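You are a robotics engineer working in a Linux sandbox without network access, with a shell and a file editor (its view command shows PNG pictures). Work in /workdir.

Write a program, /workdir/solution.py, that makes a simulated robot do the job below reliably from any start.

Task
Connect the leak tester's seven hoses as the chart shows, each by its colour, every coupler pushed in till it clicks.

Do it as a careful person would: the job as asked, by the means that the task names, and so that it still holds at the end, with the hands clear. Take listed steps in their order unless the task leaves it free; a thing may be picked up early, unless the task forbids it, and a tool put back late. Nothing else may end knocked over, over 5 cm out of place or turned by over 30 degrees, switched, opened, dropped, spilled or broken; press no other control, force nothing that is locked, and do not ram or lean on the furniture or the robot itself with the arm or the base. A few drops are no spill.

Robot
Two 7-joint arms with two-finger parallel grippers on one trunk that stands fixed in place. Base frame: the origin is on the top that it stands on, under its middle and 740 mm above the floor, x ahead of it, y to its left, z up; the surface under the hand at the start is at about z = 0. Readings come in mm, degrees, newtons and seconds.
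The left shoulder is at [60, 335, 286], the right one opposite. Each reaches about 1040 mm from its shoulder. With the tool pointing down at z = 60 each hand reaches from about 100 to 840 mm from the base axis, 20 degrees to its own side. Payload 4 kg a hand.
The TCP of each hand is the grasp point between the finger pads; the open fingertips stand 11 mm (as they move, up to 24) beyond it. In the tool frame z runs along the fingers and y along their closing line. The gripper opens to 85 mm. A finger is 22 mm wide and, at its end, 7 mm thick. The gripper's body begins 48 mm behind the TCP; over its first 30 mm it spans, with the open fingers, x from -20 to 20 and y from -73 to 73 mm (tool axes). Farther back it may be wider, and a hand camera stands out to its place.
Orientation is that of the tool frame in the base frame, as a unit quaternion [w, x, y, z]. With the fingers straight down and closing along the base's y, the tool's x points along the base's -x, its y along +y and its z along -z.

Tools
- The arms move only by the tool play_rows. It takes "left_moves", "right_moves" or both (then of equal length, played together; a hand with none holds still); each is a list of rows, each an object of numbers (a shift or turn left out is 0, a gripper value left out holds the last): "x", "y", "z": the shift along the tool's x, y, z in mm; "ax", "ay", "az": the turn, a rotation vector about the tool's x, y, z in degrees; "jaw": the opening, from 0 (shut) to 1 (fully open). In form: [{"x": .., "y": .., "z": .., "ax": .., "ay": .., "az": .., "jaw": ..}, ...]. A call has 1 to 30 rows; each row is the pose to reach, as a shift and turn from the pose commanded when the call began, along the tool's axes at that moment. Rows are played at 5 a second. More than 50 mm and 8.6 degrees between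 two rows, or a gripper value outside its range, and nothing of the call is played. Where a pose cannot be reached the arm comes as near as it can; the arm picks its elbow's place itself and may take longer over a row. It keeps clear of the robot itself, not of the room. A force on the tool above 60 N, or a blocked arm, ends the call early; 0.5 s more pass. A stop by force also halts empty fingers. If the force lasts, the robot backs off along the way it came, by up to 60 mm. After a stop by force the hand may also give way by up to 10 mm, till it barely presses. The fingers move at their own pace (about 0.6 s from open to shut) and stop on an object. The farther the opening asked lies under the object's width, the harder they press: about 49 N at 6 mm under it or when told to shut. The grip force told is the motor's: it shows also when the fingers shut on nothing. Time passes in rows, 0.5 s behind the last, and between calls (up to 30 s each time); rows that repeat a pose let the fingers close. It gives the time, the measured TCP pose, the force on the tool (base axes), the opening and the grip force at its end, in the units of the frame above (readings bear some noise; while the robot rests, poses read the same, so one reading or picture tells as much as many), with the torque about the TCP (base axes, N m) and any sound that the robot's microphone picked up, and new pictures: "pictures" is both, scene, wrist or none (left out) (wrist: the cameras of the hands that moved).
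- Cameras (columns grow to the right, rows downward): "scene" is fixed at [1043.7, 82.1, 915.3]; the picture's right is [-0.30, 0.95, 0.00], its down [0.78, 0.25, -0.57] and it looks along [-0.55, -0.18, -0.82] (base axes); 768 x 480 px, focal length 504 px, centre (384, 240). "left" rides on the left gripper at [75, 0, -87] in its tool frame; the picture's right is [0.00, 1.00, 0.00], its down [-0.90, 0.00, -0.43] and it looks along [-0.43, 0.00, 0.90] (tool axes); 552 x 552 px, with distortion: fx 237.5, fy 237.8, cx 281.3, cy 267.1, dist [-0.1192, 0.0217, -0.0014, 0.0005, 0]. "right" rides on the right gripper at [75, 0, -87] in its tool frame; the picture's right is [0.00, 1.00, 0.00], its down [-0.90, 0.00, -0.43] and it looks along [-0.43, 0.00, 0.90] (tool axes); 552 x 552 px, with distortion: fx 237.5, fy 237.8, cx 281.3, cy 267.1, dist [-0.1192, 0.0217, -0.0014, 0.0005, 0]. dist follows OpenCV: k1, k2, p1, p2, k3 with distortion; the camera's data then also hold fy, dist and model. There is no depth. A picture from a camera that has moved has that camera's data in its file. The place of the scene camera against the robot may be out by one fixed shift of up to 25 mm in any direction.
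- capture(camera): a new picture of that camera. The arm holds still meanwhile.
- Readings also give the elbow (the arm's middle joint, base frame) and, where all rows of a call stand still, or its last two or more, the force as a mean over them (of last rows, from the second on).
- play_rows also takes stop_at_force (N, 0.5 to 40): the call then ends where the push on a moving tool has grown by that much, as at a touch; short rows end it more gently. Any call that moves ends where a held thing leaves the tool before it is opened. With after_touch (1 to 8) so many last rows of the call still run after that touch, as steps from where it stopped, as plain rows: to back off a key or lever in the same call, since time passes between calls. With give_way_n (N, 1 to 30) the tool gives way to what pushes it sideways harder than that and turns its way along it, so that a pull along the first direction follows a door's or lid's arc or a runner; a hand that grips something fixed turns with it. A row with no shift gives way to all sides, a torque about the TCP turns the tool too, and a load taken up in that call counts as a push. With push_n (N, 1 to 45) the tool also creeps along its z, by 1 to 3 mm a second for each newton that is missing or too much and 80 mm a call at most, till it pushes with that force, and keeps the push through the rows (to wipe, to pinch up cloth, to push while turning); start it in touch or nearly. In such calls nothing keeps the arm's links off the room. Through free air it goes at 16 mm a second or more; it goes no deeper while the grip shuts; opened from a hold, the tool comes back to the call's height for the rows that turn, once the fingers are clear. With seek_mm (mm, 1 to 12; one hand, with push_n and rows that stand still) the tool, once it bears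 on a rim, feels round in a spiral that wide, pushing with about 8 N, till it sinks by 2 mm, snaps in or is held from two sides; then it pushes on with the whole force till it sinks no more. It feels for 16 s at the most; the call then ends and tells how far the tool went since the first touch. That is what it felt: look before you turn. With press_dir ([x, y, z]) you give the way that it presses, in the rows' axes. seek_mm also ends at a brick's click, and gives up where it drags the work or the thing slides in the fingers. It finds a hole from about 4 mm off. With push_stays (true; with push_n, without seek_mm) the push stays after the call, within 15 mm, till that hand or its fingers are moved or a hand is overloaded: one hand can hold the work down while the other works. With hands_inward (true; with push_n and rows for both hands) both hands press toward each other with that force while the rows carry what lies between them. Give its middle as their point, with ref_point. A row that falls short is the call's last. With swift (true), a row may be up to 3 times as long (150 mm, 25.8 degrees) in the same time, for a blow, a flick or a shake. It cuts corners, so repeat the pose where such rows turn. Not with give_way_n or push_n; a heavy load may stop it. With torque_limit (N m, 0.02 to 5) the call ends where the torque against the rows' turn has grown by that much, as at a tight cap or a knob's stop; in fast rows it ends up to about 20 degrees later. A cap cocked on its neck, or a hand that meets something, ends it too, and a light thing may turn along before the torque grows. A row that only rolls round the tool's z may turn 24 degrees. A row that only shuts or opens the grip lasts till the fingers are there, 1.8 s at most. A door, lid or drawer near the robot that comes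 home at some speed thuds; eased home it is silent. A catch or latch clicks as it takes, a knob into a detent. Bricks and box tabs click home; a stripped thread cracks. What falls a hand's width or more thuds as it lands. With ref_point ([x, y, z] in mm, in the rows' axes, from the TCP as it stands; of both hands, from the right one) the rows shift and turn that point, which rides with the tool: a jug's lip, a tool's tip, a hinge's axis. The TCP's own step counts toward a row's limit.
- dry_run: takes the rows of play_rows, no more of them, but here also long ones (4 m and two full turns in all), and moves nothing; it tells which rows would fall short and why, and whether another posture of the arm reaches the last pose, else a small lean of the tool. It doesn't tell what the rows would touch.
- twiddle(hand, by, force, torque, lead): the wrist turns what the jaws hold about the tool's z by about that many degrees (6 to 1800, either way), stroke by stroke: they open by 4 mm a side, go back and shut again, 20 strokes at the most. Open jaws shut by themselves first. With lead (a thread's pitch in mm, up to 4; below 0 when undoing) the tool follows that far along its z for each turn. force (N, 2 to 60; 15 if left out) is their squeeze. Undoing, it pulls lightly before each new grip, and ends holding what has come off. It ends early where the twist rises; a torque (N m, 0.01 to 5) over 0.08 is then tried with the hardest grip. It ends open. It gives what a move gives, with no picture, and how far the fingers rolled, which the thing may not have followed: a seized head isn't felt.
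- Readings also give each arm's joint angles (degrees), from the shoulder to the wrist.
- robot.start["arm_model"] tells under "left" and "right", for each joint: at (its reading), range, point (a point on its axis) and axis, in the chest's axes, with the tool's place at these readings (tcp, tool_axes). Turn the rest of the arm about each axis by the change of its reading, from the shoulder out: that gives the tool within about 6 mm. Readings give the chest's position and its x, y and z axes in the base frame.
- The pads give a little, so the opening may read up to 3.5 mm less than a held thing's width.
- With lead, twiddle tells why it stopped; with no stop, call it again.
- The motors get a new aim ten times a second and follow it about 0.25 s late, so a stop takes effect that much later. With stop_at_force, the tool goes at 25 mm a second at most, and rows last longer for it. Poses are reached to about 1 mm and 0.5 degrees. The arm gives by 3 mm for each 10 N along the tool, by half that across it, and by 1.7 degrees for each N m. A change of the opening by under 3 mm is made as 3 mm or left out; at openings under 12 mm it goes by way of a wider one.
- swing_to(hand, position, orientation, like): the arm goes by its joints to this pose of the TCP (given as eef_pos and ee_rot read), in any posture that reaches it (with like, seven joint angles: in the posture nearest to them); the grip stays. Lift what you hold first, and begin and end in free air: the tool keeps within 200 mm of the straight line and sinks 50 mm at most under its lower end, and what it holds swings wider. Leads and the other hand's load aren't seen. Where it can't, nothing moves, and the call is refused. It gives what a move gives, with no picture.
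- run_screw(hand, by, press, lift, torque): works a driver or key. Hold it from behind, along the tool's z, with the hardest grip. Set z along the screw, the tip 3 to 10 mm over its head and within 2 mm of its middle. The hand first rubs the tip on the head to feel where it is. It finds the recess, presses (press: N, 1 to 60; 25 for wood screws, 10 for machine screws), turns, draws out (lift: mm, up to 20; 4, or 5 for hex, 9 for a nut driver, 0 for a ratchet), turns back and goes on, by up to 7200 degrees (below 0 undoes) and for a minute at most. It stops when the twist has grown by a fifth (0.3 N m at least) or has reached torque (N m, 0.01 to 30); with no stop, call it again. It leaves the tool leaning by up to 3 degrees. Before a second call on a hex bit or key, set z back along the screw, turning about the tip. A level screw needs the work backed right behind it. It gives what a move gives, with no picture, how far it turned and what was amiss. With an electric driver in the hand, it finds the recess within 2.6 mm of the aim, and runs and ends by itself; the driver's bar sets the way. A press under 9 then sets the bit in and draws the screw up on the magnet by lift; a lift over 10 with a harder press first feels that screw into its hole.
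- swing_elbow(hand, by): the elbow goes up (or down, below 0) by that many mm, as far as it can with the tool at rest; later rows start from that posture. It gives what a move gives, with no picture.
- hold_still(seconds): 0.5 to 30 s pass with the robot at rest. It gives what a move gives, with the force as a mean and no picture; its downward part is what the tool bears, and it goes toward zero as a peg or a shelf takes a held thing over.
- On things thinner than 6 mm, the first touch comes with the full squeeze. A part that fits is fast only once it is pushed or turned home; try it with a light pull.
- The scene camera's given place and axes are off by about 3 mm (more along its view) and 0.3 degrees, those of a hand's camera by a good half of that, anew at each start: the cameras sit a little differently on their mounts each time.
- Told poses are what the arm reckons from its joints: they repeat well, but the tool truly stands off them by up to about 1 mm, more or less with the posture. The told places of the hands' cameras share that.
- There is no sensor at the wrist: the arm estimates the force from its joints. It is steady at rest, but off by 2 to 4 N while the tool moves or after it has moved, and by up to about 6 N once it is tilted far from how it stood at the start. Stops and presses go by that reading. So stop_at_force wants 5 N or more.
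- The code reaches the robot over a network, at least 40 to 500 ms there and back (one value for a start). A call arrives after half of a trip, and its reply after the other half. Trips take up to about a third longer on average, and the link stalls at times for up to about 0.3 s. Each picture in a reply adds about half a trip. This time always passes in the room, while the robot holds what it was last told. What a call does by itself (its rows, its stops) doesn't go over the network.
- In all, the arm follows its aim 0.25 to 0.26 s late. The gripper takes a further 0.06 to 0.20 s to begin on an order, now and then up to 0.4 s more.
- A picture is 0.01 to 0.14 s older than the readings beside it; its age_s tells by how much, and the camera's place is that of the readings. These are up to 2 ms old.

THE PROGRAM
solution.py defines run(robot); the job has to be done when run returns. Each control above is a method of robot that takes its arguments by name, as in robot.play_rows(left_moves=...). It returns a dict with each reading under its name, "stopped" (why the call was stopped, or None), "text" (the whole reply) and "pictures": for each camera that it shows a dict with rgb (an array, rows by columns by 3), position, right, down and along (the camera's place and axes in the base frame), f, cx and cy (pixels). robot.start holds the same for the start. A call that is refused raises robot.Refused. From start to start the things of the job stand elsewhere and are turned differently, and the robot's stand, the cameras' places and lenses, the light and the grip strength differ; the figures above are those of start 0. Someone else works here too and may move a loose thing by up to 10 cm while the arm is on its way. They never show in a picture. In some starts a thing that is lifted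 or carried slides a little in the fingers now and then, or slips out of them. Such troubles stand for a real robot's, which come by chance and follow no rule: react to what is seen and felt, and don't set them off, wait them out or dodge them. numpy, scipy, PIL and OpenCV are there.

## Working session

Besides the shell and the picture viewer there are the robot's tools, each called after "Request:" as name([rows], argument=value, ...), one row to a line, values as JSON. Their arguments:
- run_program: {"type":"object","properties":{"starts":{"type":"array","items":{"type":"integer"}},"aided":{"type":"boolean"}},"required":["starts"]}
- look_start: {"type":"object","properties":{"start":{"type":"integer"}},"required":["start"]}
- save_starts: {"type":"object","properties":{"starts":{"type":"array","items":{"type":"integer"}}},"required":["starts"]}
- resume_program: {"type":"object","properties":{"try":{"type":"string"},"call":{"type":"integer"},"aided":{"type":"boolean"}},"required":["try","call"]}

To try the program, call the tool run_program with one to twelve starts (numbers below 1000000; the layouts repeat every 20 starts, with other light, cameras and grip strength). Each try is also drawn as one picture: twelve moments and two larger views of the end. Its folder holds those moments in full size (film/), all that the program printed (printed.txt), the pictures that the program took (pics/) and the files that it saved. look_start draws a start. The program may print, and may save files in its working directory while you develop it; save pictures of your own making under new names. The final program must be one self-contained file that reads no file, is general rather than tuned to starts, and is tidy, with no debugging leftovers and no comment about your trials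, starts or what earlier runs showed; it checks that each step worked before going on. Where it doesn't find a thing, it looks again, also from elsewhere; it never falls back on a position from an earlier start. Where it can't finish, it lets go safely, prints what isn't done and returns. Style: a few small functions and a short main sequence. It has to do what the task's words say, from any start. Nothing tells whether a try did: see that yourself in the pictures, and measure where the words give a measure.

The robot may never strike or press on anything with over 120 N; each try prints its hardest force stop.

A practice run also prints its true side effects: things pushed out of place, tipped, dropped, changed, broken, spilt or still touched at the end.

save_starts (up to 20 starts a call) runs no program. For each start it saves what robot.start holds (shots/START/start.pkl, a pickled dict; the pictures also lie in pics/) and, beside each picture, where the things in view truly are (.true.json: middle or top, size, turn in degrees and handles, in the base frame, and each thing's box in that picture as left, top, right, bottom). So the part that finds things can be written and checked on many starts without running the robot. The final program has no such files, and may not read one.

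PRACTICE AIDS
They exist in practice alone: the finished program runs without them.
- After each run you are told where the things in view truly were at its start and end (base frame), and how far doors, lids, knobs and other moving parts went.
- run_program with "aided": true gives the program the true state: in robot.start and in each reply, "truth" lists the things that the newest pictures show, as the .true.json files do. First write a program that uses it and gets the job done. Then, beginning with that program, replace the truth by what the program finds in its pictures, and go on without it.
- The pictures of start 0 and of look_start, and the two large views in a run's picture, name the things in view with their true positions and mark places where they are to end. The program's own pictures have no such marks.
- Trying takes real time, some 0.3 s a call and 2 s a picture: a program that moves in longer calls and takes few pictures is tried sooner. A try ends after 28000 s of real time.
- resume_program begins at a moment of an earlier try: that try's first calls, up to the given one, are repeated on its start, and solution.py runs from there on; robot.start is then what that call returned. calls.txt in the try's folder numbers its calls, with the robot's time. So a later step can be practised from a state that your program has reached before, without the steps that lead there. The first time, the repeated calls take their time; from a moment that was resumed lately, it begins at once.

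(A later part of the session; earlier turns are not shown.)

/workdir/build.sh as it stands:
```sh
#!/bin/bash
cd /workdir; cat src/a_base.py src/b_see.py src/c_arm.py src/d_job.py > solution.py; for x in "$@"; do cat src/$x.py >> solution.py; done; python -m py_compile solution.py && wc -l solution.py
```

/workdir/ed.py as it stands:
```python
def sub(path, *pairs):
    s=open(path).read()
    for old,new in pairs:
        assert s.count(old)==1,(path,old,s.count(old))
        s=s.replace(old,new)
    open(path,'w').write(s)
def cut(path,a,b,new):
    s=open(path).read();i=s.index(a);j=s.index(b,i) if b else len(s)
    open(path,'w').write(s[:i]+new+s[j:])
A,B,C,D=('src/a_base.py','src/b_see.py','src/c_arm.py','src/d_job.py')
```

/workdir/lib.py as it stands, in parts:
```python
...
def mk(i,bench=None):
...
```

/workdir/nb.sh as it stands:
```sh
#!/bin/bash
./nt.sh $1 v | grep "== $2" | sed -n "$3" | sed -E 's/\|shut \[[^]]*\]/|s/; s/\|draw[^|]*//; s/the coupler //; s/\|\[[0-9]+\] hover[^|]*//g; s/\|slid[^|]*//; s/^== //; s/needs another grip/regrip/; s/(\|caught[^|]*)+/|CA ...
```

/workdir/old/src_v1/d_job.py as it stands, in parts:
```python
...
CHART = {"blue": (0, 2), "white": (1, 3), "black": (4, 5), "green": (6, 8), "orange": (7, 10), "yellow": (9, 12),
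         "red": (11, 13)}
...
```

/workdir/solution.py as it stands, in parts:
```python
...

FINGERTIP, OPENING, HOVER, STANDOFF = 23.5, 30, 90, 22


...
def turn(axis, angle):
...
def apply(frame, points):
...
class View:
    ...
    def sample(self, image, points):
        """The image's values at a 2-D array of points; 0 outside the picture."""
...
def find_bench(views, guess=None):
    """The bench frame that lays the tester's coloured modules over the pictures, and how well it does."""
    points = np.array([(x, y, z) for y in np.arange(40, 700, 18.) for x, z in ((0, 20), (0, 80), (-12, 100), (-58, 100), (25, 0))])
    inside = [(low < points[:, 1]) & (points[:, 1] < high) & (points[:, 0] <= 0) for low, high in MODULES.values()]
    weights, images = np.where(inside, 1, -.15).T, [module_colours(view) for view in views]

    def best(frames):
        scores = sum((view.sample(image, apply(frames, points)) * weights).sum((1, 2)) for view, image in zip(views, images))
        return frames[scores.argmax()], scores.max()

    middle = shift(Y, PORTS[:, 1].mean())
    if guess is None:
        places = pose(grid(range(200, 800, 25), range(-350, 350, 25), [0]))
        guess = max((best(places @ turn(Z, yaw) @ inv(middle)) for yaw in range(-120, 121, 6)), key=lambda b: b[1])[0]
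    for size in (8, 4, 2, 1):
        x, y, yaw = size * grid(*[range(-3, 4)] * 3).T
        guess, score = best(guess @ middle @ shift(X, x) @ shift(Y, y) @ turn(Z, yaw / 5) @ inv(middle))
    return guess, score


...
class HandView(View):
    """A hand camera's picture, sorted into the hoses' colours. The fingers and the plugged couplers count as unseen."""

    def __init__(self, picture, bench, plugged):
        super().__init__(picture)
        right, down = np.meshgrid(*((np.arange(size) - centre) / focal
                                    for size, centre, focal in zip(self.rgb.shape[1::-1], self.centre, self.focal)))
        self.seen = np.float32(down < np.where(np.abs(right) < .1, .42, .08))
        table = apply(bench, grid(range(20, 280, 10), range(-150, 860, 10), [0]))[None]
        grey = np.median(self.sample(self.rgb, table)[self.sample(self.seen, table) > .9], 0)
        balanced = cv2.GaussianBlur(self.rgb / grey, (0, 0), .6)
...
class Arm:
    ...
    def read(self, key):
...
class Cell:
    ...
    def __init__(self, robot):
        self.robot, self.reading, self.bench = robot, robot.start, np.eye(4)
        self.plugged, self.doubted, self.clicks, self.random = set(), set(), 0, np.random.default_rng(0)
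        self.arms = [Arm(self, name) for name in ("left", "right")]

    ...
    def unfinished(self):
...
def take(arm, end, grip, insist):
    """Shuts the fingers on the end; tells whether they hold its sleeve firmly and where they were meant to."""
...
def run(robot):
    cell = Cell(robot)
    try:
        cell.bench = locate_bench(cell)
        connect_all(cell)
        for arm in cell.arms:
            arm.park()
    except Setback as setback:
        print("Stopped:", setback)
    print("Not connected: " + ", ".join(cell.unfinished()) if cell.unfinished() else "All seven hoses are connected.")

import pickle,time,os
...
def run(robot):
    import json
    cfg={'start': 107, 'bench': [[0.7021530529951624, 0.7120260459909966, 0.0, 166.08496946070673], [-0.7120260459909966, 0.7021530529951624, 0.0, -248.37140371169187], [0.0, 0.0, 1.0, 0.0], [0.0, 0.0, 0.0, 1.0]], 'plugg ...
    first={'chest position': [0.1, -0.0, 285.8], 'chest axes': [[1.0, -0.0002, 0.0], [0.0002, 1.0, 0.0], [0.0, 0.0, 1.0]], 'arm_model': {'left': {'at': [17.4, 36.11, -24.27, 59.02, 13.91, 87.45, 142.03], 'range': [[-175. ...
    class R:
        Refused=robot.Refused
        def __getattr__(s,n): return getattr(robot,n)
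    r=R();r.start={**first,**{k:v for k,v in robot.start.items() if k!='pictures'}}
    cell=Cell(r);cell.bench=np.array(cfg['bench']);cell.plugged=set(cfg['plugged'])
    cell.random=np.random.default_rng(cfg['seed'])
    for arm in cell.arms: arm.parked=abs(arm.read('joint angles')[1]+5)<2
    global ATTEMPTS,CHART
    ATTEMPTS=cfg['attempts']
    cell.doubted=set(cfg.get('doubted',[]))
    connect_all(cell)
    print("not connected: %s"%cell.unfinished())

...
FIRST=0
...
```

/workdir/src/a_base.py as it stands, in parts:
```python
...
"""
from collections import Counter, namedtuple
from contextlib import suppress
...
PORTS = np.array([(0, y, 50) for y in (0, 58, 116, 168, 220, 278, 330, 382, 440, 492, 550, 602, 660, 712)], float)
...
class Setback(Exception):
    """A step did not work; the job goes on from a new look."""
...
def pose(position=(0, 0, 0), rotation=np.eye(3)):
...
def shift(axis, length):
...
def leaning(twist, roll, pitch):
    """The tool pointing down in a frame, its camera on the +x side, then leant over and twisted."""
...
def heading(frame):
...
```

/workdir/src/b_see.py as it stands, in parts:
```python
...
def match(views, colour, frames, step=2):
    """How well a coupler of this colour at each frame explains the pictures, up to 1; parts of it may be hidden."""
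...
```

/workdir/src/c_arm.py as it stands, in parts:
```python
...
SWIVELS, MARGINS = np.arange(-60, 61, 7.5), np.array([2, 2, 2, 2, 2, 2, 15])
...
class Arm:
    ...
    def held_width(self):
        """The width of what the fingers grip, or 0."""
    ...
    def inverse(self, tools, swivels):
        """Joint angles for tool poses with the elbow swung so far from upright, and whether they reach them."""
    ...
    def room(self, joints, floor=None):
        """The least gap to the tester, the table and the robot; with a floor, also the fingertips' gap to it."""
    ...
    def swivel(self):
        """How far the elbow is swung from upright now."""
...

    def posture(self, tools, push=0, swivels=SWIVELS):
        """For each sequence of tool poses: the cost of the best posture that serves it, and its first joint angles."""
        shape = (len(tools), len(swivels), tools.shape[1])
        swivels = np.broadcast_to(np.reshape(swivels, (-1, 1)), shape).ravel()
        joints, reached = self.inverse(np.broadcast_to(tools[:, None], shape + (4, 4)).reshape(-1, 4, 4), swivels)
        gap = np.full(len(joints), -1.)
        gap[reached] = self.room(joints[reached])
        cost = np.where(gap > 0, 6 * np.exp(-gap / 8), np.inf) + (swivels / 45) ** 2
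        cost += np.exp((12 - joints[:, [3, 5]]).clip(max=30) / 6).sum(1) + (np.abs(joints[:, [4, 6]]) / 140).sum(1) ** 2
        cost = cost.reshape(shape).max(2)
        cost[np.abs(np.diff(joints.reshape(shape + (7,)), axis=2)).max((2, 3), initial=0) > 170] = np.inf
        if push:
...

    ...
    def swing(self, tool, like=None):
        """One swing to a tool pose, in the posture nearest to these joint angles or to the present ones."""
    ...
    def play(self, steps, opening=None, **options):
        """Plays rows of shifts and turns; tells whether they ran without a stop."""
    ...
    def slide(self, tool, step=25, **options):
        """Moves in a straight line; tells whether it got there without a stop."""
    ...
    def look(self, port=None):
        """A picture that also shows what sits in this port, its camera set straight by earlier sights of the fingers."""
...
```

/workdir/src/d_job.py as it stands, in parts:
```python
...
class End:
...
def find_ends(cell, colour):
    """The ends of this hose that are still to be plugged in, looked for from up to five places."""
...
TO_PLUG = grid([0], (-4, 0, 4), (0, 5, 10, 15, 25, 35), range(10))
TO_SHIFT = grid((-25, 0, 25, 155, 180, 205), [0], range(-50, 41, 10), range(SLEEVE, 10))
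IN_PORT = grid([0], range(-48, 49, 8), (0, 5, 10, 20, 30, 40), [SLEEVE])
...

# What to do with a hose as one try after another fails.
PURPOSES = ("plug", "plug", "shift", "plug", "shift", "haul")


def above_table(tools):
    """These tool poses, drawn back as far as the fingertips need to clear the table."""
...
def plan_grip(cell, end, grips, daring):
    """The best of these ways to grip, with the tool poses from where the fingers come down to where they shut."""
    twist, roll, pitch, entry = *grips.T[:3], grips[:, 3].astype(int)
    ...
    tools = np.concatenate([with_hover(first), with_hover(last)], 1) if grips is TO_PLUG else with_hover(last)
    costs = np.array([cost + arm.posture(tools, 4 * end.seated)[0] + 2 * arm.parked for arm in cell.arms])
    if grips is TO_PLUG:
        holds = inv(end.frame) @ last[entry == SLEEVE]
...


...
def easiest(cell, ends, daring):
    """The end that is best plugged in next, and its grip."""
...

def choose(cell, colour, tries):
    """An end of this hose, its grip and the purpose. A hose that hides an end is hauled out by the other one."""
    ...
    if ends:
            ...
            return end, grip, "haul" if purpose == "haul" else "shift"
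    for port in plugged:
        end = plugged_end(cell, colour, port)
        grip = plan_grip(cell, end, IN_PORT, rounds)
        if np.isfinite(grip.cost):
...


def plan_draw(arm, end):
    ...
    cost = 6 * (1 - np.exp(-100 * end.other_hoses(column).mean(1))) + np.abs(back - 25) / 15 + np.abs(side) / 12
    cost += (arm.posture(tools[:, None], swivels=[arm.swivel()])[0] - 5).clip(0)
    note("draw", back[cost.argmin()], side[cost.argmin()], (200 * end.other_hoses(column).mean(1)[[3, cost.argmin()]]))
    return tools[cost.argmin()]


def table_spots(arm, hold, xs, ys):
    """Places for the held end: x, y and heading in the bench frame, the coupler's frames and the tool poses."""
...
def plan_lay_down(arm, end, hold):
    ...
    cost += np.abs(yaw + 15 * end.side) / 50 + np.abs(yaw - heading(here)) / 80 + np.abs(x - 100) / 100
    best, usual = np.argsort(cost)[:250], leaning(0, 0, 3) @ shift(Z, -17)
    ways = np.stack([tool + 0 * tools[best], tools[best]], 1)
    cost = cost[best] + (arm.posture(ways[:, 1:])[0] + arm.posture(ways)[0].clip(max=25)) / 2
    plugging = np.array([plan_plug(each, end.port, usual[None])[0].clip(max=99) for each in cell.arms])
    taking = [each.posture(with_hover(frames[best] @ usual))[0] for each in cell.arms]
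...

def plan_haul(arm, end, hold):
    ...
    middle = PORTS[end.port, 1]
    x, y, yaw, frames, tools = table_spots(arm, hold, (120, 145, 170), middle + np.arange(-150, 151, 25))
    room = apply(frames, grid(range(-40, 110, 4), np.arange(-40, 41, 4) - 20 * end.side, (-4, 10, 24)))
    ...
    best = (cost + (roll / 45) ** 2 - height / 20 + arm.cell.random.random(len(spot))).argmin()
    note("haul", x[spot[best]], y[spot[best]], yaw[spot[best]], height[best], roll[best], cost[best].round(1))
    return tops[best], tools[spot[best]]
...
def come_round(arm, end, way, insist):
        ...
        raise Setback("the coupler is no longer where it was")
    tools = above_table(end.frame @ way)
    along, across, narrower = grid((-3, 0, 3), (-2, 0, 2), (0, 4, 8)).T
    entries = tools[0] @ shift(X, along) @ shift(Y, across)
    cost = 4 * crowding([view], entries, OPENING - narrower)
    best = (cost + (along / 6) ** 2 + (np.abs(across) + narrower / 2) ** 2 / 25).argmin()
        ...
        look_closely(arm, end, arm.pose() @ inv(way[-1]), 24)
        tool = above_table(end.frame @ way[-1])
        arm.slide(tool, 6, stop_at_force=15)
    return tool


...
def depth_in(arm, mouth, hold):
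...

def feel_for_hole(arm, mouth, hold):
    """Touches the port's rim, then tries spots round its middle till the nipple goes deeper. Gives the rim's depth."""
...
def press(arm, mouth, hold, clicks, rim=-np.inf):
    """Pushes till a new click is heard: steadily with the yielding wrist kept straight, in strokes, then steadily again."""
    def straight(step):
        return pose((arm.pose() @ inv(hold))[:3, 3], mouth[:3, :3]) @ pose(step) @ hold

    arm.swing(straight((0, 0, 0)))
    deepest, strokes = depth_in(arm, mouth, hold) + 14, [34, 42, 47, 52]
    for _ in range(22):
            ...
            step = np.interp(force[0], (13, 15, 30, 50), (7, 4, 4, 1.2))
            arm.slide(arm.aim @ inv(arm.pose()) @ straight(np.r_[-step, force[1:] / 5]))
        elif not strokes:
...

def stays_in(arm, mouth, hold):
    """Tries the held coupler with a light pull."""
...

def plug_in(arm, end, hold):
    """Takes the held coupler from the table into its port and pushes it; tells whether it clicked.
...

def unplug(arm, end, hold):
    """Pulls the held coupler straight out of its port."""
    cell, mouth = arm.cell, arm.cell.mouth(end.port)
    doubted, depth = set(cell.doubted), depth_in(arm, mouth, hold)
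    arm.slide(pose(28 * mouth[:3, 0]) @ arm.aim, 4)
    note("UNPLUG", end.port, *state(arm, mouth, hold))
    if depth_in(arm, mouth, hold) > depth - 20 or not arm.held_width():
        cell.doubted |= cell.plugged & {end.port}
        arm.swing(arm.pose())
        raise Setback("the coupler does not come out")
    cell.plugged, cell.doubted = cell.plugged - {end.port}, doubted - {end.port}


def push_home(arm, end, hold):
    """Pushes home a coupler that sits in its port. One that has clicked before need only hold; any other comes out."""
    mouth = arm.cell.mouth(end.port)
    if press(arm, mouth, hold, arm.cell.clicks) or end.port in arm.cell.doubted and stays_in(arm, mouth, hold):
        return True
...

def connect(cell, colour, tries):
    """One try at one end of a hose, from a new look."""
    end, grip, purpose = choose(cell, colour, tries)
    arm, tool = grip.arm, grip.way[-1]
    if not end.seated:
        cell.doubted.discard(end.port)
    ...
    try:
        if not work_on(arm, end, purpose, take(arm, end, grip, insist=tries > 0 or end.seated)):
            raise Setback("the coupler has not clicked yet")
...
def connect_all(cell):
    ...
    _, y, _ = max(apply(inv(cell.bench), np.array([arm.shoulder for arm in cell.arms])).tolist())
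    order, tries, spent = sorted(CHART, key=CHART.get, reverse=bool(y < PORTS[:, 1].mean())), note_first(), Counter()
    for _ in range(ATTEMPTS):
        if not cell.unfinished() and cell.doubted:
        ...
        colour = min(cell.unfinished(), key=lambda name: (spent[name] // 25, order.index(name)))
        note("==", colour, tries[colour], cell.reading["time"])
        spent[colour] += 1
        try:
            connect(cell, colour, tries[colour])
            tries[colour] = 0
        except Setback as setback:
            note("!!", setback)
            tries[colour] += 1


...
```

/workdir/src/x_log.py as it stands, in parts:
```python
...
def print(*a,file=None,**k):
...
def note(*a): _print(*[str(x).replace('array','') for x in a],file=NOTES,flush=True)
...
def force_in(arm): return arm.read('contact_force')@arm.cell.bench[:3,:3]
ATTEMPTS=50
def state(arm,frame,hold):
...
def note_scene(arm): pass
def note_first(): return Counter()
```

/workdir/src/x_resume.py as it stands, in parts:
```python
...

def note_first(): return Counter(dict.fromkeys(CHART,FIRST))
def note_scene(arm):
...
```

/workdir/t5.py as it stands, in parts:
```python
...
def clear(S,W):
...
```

```bash
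cd /workdir && cat > e9.py <<'EOF'
from ed import *
sub(C,
('''    def posture(self, tools, push=0, swivels=SWIVELS):
        """For each sequence of tool poses: the cost of the best posture that serves it, and its first joint angles."""
        shape = (len(tools), len(swivels), tools.shape[1])
        swivels = np.broadcast_to(np.reshape(swivels, (-1, 1)), shape).ravel()
''','''    def gaps_at(self, tools):
        """The room that the arm would have at each tool pose, with its elbow swung as it is now."""
        joints, reached = self.inverse(tools, np.full(len(tools), self.swivel()))
        return np.where(reached, self.room(joints), -99)

    def posture(self, tools, push=0, spin=0):
        """For each sequence of tool poses: the cost of the best posture that serves it, and its first joint angles.

        The last pose is to be strong by the weight push, and the wrist free to spin the hand about the vertical.
        """
        shape = (len(tools), len(SWIVELS), tools.shape[1])
        swivels = np.broadcast_to(SWIVELS[:, None], shape).ravel()
'''),
('''        gap = np.full(len(joints), -1.)
''','''        reached &= np.abs(joints[:, 6] - self.axes[6] @ self.tool[:3, 2] * spin) < 175
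        gap = np.full(len(joints), -1.)
'''))
sub(D,
('''# What to do with a hose as one try after another fails.
PURPOSES = ("plug", "plug", "shift", "plug", "shift", "haul")

''',''),
('''    costs = np.array([cost + arm.posture(tools, 4 * end.seated)[0] + 2 * arm.parked for arm in cell.arms])
''','''    spin = -heading(inv(cell.bench) @ end.frame).clip(*(-180, 180) if grips is TO_PLUG else (-90, 90))
    costs = np.array([cost + arm.posture(tools, 4 * end.seated, spin)[0] + 2 * arm.parked for arm in cell.arms])
'''),
('''    cost += (arm.posture(tools[:, None], swivels=[arm.swivel()])[0] - 5).clip(0)
''','''    cost += (3 - arm.gaps_at(tools)).clip(0) ** 2 / 4
'''),
('''    best, usual = np.argsort(cost)[:250], leaning(0, 0, 3) @ shift(Z, -17)
    ways = np.stack([tool + 0 * tools[best], tools[best]], 1)
    cost = cost[best] + (arm.posture(ways[:, 1:])[0] + arm.posture(ways)[0].clip(max=25)) / 2
''','''    cost += arm.posture(tools[:, None])[0] / 2
    best, usual = np.argsort(cost)[:200], leaning(0, 0, 3) @ shift(Z, -17)
    cost = cost[best] + arm.posture(np.stack([tool + 0 * tools[best], tools[best]], 1))[0].clip(max=40) / 2
'''),
('''    tools = above_table(end.frame @ way)
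    along,''','''    tools = above_table(end.frame @ way)
    if arm.gaps_at(tools).min() < -7:
        raise Setback("the arm has no room there")
    along,'''),
('''        tool = above_table(end.frame @ way[-1])
        arm.slide(tool, 6, stop_at_force=15)
''','''        tool = above_table(end.frame @ way[-1])
        if arm.gaps_at(tool[None])[0] > -5:
            arm.slide(tool, 6, stop_at_force=15)
'''),
('''def feel_for_hole(''','''def straight(arm, mouth, hold, step=(0, 0, 0)):
    """The tool pose that sets the held coupler along the port's axis, where it is or this step from there."""
    return pose((arm.pose() @ inv(hold))[:3, 3], mouth[:3, :3]) @ pose(step) @ hold


def feel_for_hole('''),
('''    def straight(step):
        return pose((arm.pose() @ inv(hold))[:3, 3], mouth[:3, :3]) @ pose(step) @ hold

    arm.swing(straight((0, 0, 0)))
''','''    arm.swing(straight(arm, mouth, hold))
'''),
('straight(np.r_[-step, force[1:] / 5])','straight(arm, mouth, hold, np.r_[-step, force[1:] / 5])'),
('''    arm.swing(straight((0, 0, 0)))
    return''','''    arm.swing(straight(arm, mouth, hold))
    return'''),
('''end.port in arm.cell.doubted and stays_in(arm, mouth, hold):''','''end.port in arm.cell.doubted and pull(arm, mouth, hold, 10) < 5:'''),
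('''def connect(cell, colour, tries):
    """One try at one end of a hose, from a new look."""
    end, grip, purpose = choose(cell, colour, tries)
    arm, tool = grip.arm, grip.way[-1]
''','''def connect(cell, colour, tried):
    """One try at one end of a hose, from a new look. Its purpose is added to those tried."""
    end, grip, purpose = choose(cell, colour, tried)
    arm, tool = grip.arm, grip.way[-1]
    tried.append(purpose)
'''),
('insist=tries > 0 or end.seated','insist=len(tried) > 1 or end.seated'),
('''    order, tries, spent = sorted(CHART, key=CHART.get, reverse=bool(y < PORTS[:, 1].mean())), note_first(), Counter()
''','''    order = sorted(CHART, key=CHART.get, reverse=bool(y < PORTS[:, 1].mean()))
    tried, spent = defaultdict(list), Counter()
    note_first(tried)
'''),
('''        note("==", colour, tries[colour], cell.reading["time"])''','''        note("==", colour, len(tried[colour]), cell.reading["time"])'''),
('''            connect(cell, colour, tries[colour])
            tries[colour] = 0
        except Setback as setback:
            note("!!", setback)
            tries[colour] += 1
''','''            connect(cell, colour, tried[colour])
            tried[colour].clear()
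        except Setback as setback:
            note("!!", setback)
'''))
cut(D,'def choose(','    for port in plugged:\n        end = plugged_end','''def choose(cell, colour, tried):
    """An end of this hose, its grip and its purpose, given the purposes of the tries that have just failed.

    An end that cannot be plugged as it lies is shifted. A hose that stays tangled, or hides an end, is hauled out.
    """
    ends, plugged = find_ends(cell, colour), cell.plugged.intersection(CHART[colour])
    hauls, since_haul = tried.count("haul"), (tried[::-1] + ["haul"]).index("haul")
    hiding, daring = not tried and len(ends) + len(plugged) < 2, 2 * since_haul + hauls
    if ends:
        end, grip = easiest(cell, ends, daring)
        patience = 0 if hiding or grip.risk > 3 + daring else 6 if grip.risk < 3 and len(grip.way) == 1 else 4
        if np.isfinite(grip.cost) and (end.seated or since_haul < patience):
            return end, grip, "plug"
        grip, purpose = plan_grip(cell, end, TO_SHIFT, daring), "haul" if hiding or since_haul >= 4 else "shift"
        if np.isfinite(grip.cost) and not (plugged and purpose == "haul"):
            return end, grip, purpose
''')
sub(D,('grip = plan_grip(cell, end, IN_PORT, rounds)','grip = plan_grip(cell, end, IN_PORT, hauls)'))
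cut(D,'def stays_in(','def plug_in(','''def pull(arm, mouth, hold, force, rows=8):
    """Pulls the held coupler outward with this force; gives how far it came."""
    depth = depth_in(arm, mouth, hold)
    arm.swing(straight(arm, mouth, hold))
    arm.play([[]] * rows, push_n=force, press_dir=hold[0, :3].tolist())
    note("pull", *state(arm, mouth, hold))
    return depth - depth_in(arm, mouth, hold)


''')
cut(D,'def unplug(','def push_home(','''def unplug(arm, end, hold):
    """Pulls the held coupler straight out of its port."""
    cell, mouth = arm.cell, arm.cell.mouth(end.port)
    doubted = set(cell.doubted)
    out = any(pull(arm, mouth, hold, 44, rows) > 20 for rows in (7, 11, 14))
    note("UNPLUG", end.port, *state(arm, mouth, hold))
    arm.swing(arm.pose())
    if not out or not arm.held_width():
        cell.doubted |= cell.plugged & {end.port}
        raise Setback("the coupler does not come out")
    cell.plugged, cell.doubted = cell.plugged - {end.port}, doubted - {end.port}


''')
sub(A,('from collections import Counter, namedtuple','from collections import Counter, defaultdict, namedtuple'))
sub('src/x_log.py',('def note_first(): return Counter()','def note_first(t): pass'),('ATTEMPTS=50','ATTEMPTS=70'))
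sub('src/x_resume.py',('def note_first(): return Counter(dict.fromkeys(CHART,FIRST))','def note_first(t): t.update({c:["shift"]*FIRST for c in CHART})'))
EOF
python e9.py && ./build.sh x_log && grep -n "swivels=" src/*.py; cat lib.py | head -30; sed -n '/^def plan_grip/,/^def knock_on/p' src/d_job.py | grep -n spin
```

```text
1197 solution.py
import pickle,time,types,glob,sys
exec(''.join(open(f'/workdir/src/{n}.py').read() for n in ('a_base','b_see','c_arm','d_job')))
np.set_printoptions(precision=1,suppress=True,linewidth=170)
from dev import load,save,pic
def true_frames(truth):
    out=[]
    for t in truth or []:
        if 'coupler' in t['name']:
            f=pose(t['centre'])@turn(Z,t['yaw']-90)@shift(X,11)
            out.append((t['name'].split()[0],f,t.get('tilt')))
    return out
def yaw(f): return np.degrees(np.arctan2(f[1,0],f[0,0]))
QUIET=[False]
def note(*a):
    if not QUIET[0]: print(*[str(x).replace('array','') for x in a])
yaw_of=yaw
def cap(run,k): return pickle.load(open('/workdir/runs/%s/cap%03d.pkl'%(run,k),'rb'))
note_fit=lambda *a:None
def hv(run,k,pl=()):
    S=cap(run,k);return HandView(S['pic'],S['bench'],pl)
class _R:
    def __init__(s,i): s.start=load(i)
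def mk(i,bench=None):
    c=Cell(_R(i%20));c.bench=pickle.load(open('/workdir/benches.pkl','rb'))[i%20] if bench is None else bench;return c
13:    spin = -heading(inv(cell.bench) @ end.frame).clip(*(-180, 180) if grips is TO_PLUG else (-90, 90))
14:    costs = np.array([cost + arm.posture(tools, 4 * end.seated, spin)[0] + 2 * arm.parked for arm in cell.arms])
```

```bash
cd /workdir && cat > j7.py <<'EOF'
import glob,re,numpy as np,collections
R=collections.defaultdict(list)
for d in glob.glob('runs/02[0258]_*'):
    st=int(d.split('start')[1])%20;pl='B' if st in(3,14) else 'C' if st==11 else 'A'
    for l in open(d+'/log.txt'):
        if 'snap' in l:
            m=re.match(r'(\d+) (\w+) +([lr]) \S+ (\[[^]]*\]) \[([^]]*)\]',l)
            R[pl,m[3]].append(int(m[5].split()[6]))
for k,v in sorted(R.items()): print(k,len(v),min(v),max(v))
from lib import *
c=mk(0)
for a in c.arms:
    t=c.bench@pose((120,400,60))@leaning(0,0,10)
    print(a.name,a.axes[6]@a.tool[:3,2],a.limits[6],[a.posture((c.bench@pose((120,400,60))@leaning(y,0,0))[None,None])[1][0,6].round() for y in (-30,0,30)])
EOF
python j7.py
```

```text
('A', 'l') 63 39 44
('A', 'r') 532 -105 -41
('B', 'l') 25 -69 -46
('B', 'r') 3 39 45
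('C', 'l') 6 -54 -44
('C', 'r') 8 -48 40
left 1.0000015649988379 [-175.  175.] [np.float64(37.0), np.float64(7.0), np.float64(-23.0)]
right -1.0000000050000002 [-175.  175.] [np.float64(-105.0), np.float64(-75.0), np.float64(-45.0)]
```

```bash
cd /workdir && python - <<'EOF'
from ed import *
sub(C,('* spin) < 175','* spin) < 160'))
sub(D,('''    spin = -heading(inv(cell.bench) @ end.frame).clip(*(-180, 180) if grips is TO_PLUG else (-90, 90))
''','''    spin = -heading(inv(cell.bench) @ end.frame)
    spin = spin if grips is TO_PLUG else spin.clip(-90, 90)
'''))
EOF
FIRST=4 ONLY=orange python mkres.py 028_start107 403 4 && python - <<'EOF'
import re
s=open('/workdir/solution.py').read()
s2=s.replace("'plugged': [11, 13, 9, 12]","'plugged': [11, 13, 9, 12, 10]");print(s!=s2)
open('/workdir/solution.py','w').write(s2)
EOF
grep -o "'plugged': \[[^]]*\]" solution.py
```

```text
1219 solution.py
[11, 13, 9, 12, 10]
False
'plugged': [11, 13, 9, 12, 10]
```

Request:
resume_program(try="028_start107", call=403)

```text
start 107: the program ran to its end; ended at 992 s after 131 calls; force stops 0; side effects: none; picture: runs/032_start107/film.png
truly, at the start (base frame, mm): blue hose middle [300.0, -358.0, 3.0]; blue coupler middle [197.0, -349.0, 8.0], turned 70.0 degrees; blue coupler middle [215.0, -300.0, 8.0], turned 70.0 degrees; white hose middle [421.0, -353.0, 5.0]; white coupler middle [346.0, -281.0, 8.0], turned 32.0 degrees; white coupler middle [399.0, -252.0, 9.0], turned 26.0 degrees; black hose middle [399.0, -261.0, 4.0]; black coupler middle [315.0, -204.0, 8.0], turned 39.0 degrees; black coupler middle [353.0, -168.0, 8.0], turned 41.0 degrees; green hose middle [485.0, -187.0, 4.0]; green coupler middle [400.0, -129.0, 8.0], turned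 41.0 degrees; green coupler middle [440.0, -95.0, 8.0], turned 41.0 degrees; orange hose middle [678.0, -8.0, 5.0]; orange coupler middle [574.0, 3.0, 8.0], turned 72.0 degrees; orange coupler middle [593.0, 41.0, 9.0], turned 75.0 degrees; yellow hose middle [712.0, 44.0, 6.0]
truly, at the end (base frame, mm): blue hose middle [300.0, -358.0, 3.0]; blue coupler middle [197.0, -349.0, 8.0], turned 70.0 degrees; blue coupler middle [215.0, -300.0, 8.0], turned 70.0 degrees; white hose middle [421.0, -353.0, 5.0]; white coupler middle [346.0, -281.0, 8.0], turned 32.0 degrees; white coupler middle [399.0, -252.0, 9.0], turned 26.0 degrees; black hose middle [399.0, -261.0, 4.0]; black coupler middle [315.0, -204.0, 8.0], turned 39.0 degrees; black coupler middle [353.0, -168.0, 8.0], turned 41.0 degrees; green hose middle [485.0, -187.0, 4.0]; green coupler middle [400.0, -129.0, 8.0], turned 41.0 degrees; green coupler middle [440.0, -95.0, 8.0], turned 41.0 degrees; orange hose middle [558.0, 57.0, 31.0]; orange coupler middle [449.0, 12.0, 50.0], turned 46.0 degrees; orange coupler middle [568.0, 131.0, 49.0], turned -139.0 degrees; yellow hose middle [647.0, 91.0, 38.0]
not connected: []
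```

```bash
cd /workdir && ./nb.sh 032_start107 orange 1,6p 400; grep -E "^(pull|UNPLUG)" runs/032_start107/notes.txt | cut -c1-140; ./build.sh x_log; rm -rf old/src_v9; cp -r src old/src_v9
```

```text
orange 4|[3,7] [106 562 26]y-31t-6|p 7 r 25.7,8.5 [0 4 10 -1] c0.6|p 7 Sr 12.8,8.8 [0 0 10 4] c0|[9] [11] [13] plan 10 78 r 24.7,4.9 [0 24 10 0] c0|s 15.5|pull depth -30.3 0.3,1.2 [0 0 0] F [-1 -1 0] heard: pop|UNPLUG 10 depth -30.3 0.3,1.2 [0 0 0] F [-1 -1 0] heard: pop|haul 170 525 0 320 0 2.1|HAULED|!! has not clicked yet
orange 5|[55,59] [187 493 8]y28 [174 566 8]y137|p 7 r inf,2.1 [0 0 10 0] c0|p 10 r 23.6,17. [0 -4 0 0] c3.2|s 15.5|[77] port [-2.1 3.4] 1.25|PLUGGED 7
orange 0|[94,98] [164 462 8]y123|p 10 r 12.7,2.6 [0 0 10 0] c0|s 15.2|[113] port [-4.9 4.5] 1.07|PLUGGED 10|not connected: []|
pull depth -30.3 [0.3 1.2] [0 0 0] F [-1 -1  0] heard: pop
UNPLUG 10 depth -30.3 [0.3 1.2] [0 0 0] F [-1 -1  0] heard: pop
1198 solution.py
```

```bash
cd /workdir && python - <<'EOF'
from ed import *
sub(A,('''FINGERTIP, OPENING, HOVER, STANDOFF = 23.5, 30, 90, 22
''','''# How far the fingertips reach past the TCP, how wide they open round a coupler, and from how far above they come.
FINGERTIP, OPENING, HOVER = 23.5, 30, 90

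# How far before its port a coupler's tip is lined up, and how many tries the whole job may take.
STANDOFF, ATTEMPTS = 22, 110
'''))
sub(B,('''    points = np.array([(x, y, z) for y in np.arange(40, 700, 18.) for x, z in ((0, 20), (0, 80), (-12, 100), (-58, 100), (25, 0))])
''','''    outline = (0, 20), (0, 80), (-12, 100), (-58, 100), (25, 0)
    points = np.array([(x, y, z) for y in np.arange(40, 700, 18.) for x, z in outline])
'''),
('''        scores = sum((view.sample(image, apply(frames, points)) * weights).sum((1, 2)) for view, image in zip(views, images))
''','''        laid = apply(frames, points)
        scores = sum((view.sample(image, laid) * weights).sum((1, 2)) for view, image in zip(views, images))
'''),
('''    """A hand camera's picture, sorted into the hoses' colours. The fingers and the plugged couplers count as unseen."""
''','''    """A hand camera's picture, sorted into the hoses' colours. The fingers and plugged couplers count as unseen."""
'''))
sub(D,('''        except Setback as setback:
            note("!!", setback)
''','''        except Setback as setback:
            cell.troubles[colour] = setback
            note("!!", setback)
'''),
('''    print("Not connected: " + ", ".join(cell.unfinished()) if cell.unfinished() else "All seven hoses are connected.")
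''','''    cell.plugged -= cell.doubted
    for colour in cell.unfinished():
        print(f"The {colour} hose is not connected: {cell.troubles.get(colour, 'it was not finished')}.")
    if not cell.unfinished():
        print("All seven hoses are connected.")
'''))
sub(C,('''        self.plugged, self.doubted, self.clicks, self.random = set(), set(), 0, np.random.default_rng(0)
''','''        self.plugged, self.doubted, self.clicks, self.troubles = set(), set(), 0, {}
        self.random = np.random.default_rng(0)
'''))
sub('src/x_log.py',('ATTEMPTS=70\n',''))
EOF
cat > final.py <<'EOF'
import re,subprocess
s=''.join(open(f'/workdir/src/{n}.py').read() for n in ('a_base','b_see','c_arm','d_job'))
s=''.join(l for l in s.splitlines(True) if not re.match(r'\s+note(_\w+)?\(',l))
assert 'note' not in s
open('/workdir/solution.py','w').write(s)
compile(s,'solution.py','exec')
L=s.split('\n');print(len(L),'lines')
for i,l in enumerate(L,1):
    if len(l)>120: print(i,len(l),l)
EOF
python final.py; python -m pyflakes solution.py 2>&1 | head; python -m pycodestyle --max-line-length=120 solution.py 2>&1 | head
```

```text
1143 lines
206 124         self.hidden = {colour: np.max([covered] + [hoses[name] for name in hoses if name != colour], 0) for colour in CHART}
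228 125         shown += np.array([view.sample(view.ahead[colour], points) @ own, view.sample(view.ahead["yellow"], points) @ brass])
276 121     return (pose(spots.reshape(-1, 3)[peaks])[:, None] @ turn(Z, np.arange(0, 360, 15.)) @ shift(X, 3)).reshape(-1, 4, 4)
551 121         """A picture that also shows what sits in this port, its camera set straight by earlier sights of the fingers."""
759 121     return 15 * sum(np.exp(-((landing - PORTS[port, 1]) / 35) ** 2) for port in cell.plugged) + max(0, 115 - spread) / 12
993 124     """Pushes till a new click is heard: steadily with the yielding wrist kept straight, in strokes, then steadily again."""
python3.13: No module named pyflakes
python3.13: No module named pycodestyle
```

```bash
cd /workdir && python - <<'EOF'
from ed import *
sub(B,('''        self.hidden = {colour: np.max([covered] + [hoses[name] for name in hoses if name != colour], 0) for colour in CHART}
''','''        self.hidden = {colour: np.max([covered] + [hoses[name] for name in hoses if name != colour], 0)
                       for colour in CHART}
'''),
('''        shown += np.array([view.sample(view.ahead[colour], points) @ own, view.sample(view.ahead["yellow"], points) @ brass])
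''','''        shown += np.array([view.sample(view.ahead[colour], points) @ own,
                           view.sample(view.ahead["yellow"], points) @ brass])
'''),
('''    return (pose(spots.reshape(-1, 3)[peaks])[:, None] @ turn(Z, np.arange(0, 360, 15.)) @ shift(X, 3)).reshape(-1, 4, 4)
''','''    headings = turn(Z, np.arange(0, 360, 15.)) @ shift(X, 3)
    return (pose(spots.reshape(-1, 3)[peaks])[:, None] @ headings).reshape(-1, 4, 4)
'''))
sub(C,('''"""A picture that also shows what sits in this port, its camera set straight by earlier sights of the fingers."""''',
'''"""A picture that also shows what sits in this port; sights of the fingers have set its camera straight."""'''))
sub(D,('''    return 15 * sum(np.exp(-((landing - PORTS[port, 1]) / 35) ** 2) for port in cell.plugged) + max(0, 115 - spread) / 12
''','''    covered = sum(np.exp(-((landing - PORTS[port, 1]) / 35) ** 2) for port in cell.plugged)
    return 15 * covered + max(0, 115 - spread) / 12
'''),
('''"""Pushes till a new click is heard: steadily with the yielding wrist kept straight, in strokes, then steadily again."""''',
'''"""Pushes till a new click is heard: steadily, keeping the yielding wrist straight, then in harder strokes."""'''))
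EOF
python final.py; python - <<'EOF'
import ast,re
s=open('/workdir/solution.py').read();t=ast.parse(s)
names=[n.name for n in ast.walk(t) if isinstance(n,(ast.FunctionDef,ast.ClassDef))]
for n in t.body:
    if isinstance(n,ast.Assign): names+=[x.id for x in ast.walk(n.targets[0]) if isinstance(x,ast.Name)]
    if isinstance(n,(ast.Import,ast.ImportFrom)): names+=[a.asname or a.name for a in n.names]
print('unused',[n for n in names if len(re.findall(r'\b'+n+r'\b',s))<2])
for f in ast.walk(t):
    if isinstance(f,ast.FunctionDef):
        st={x.id for x in ast.walk(f) if isinstance(x,ast.Name) and isinstance(x.ctx,ast.Store)}|{a.arg for a in f.args.args}
        ld={x.id for x in ast.walk(f) if isinstance(x,ast.Name) and isinstance(x.ctx,ast.Load)}
        if st-ld-{'_','self'}: print(f.name,st-ld-{'_'})
EOF
./build.sh x_log; rm -rf old/src_v9; cp -r src old/src_v9
```

```text
1147 lines
unused ['run']
plan_haul {'x'}
1213 solution.py
```

```bash
cd /workdir && python - <<'EOF'
from ed import *
sub(D,('''    x, y, yaw, frames, tools = table_spots(arm, hold, (120, 145, 170)''','''    _, y, yaw, frames, tools = table_spots(arm, hold, (120, 145, 170)'''),
('note("haul", x[spot[best]], y','note("haul", _[spot[best]], y'))
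EOF
./build.sh x_log; rm -rf old/src_v9; cp -r src old/src_v9
```

```text
1213 solution.py
```

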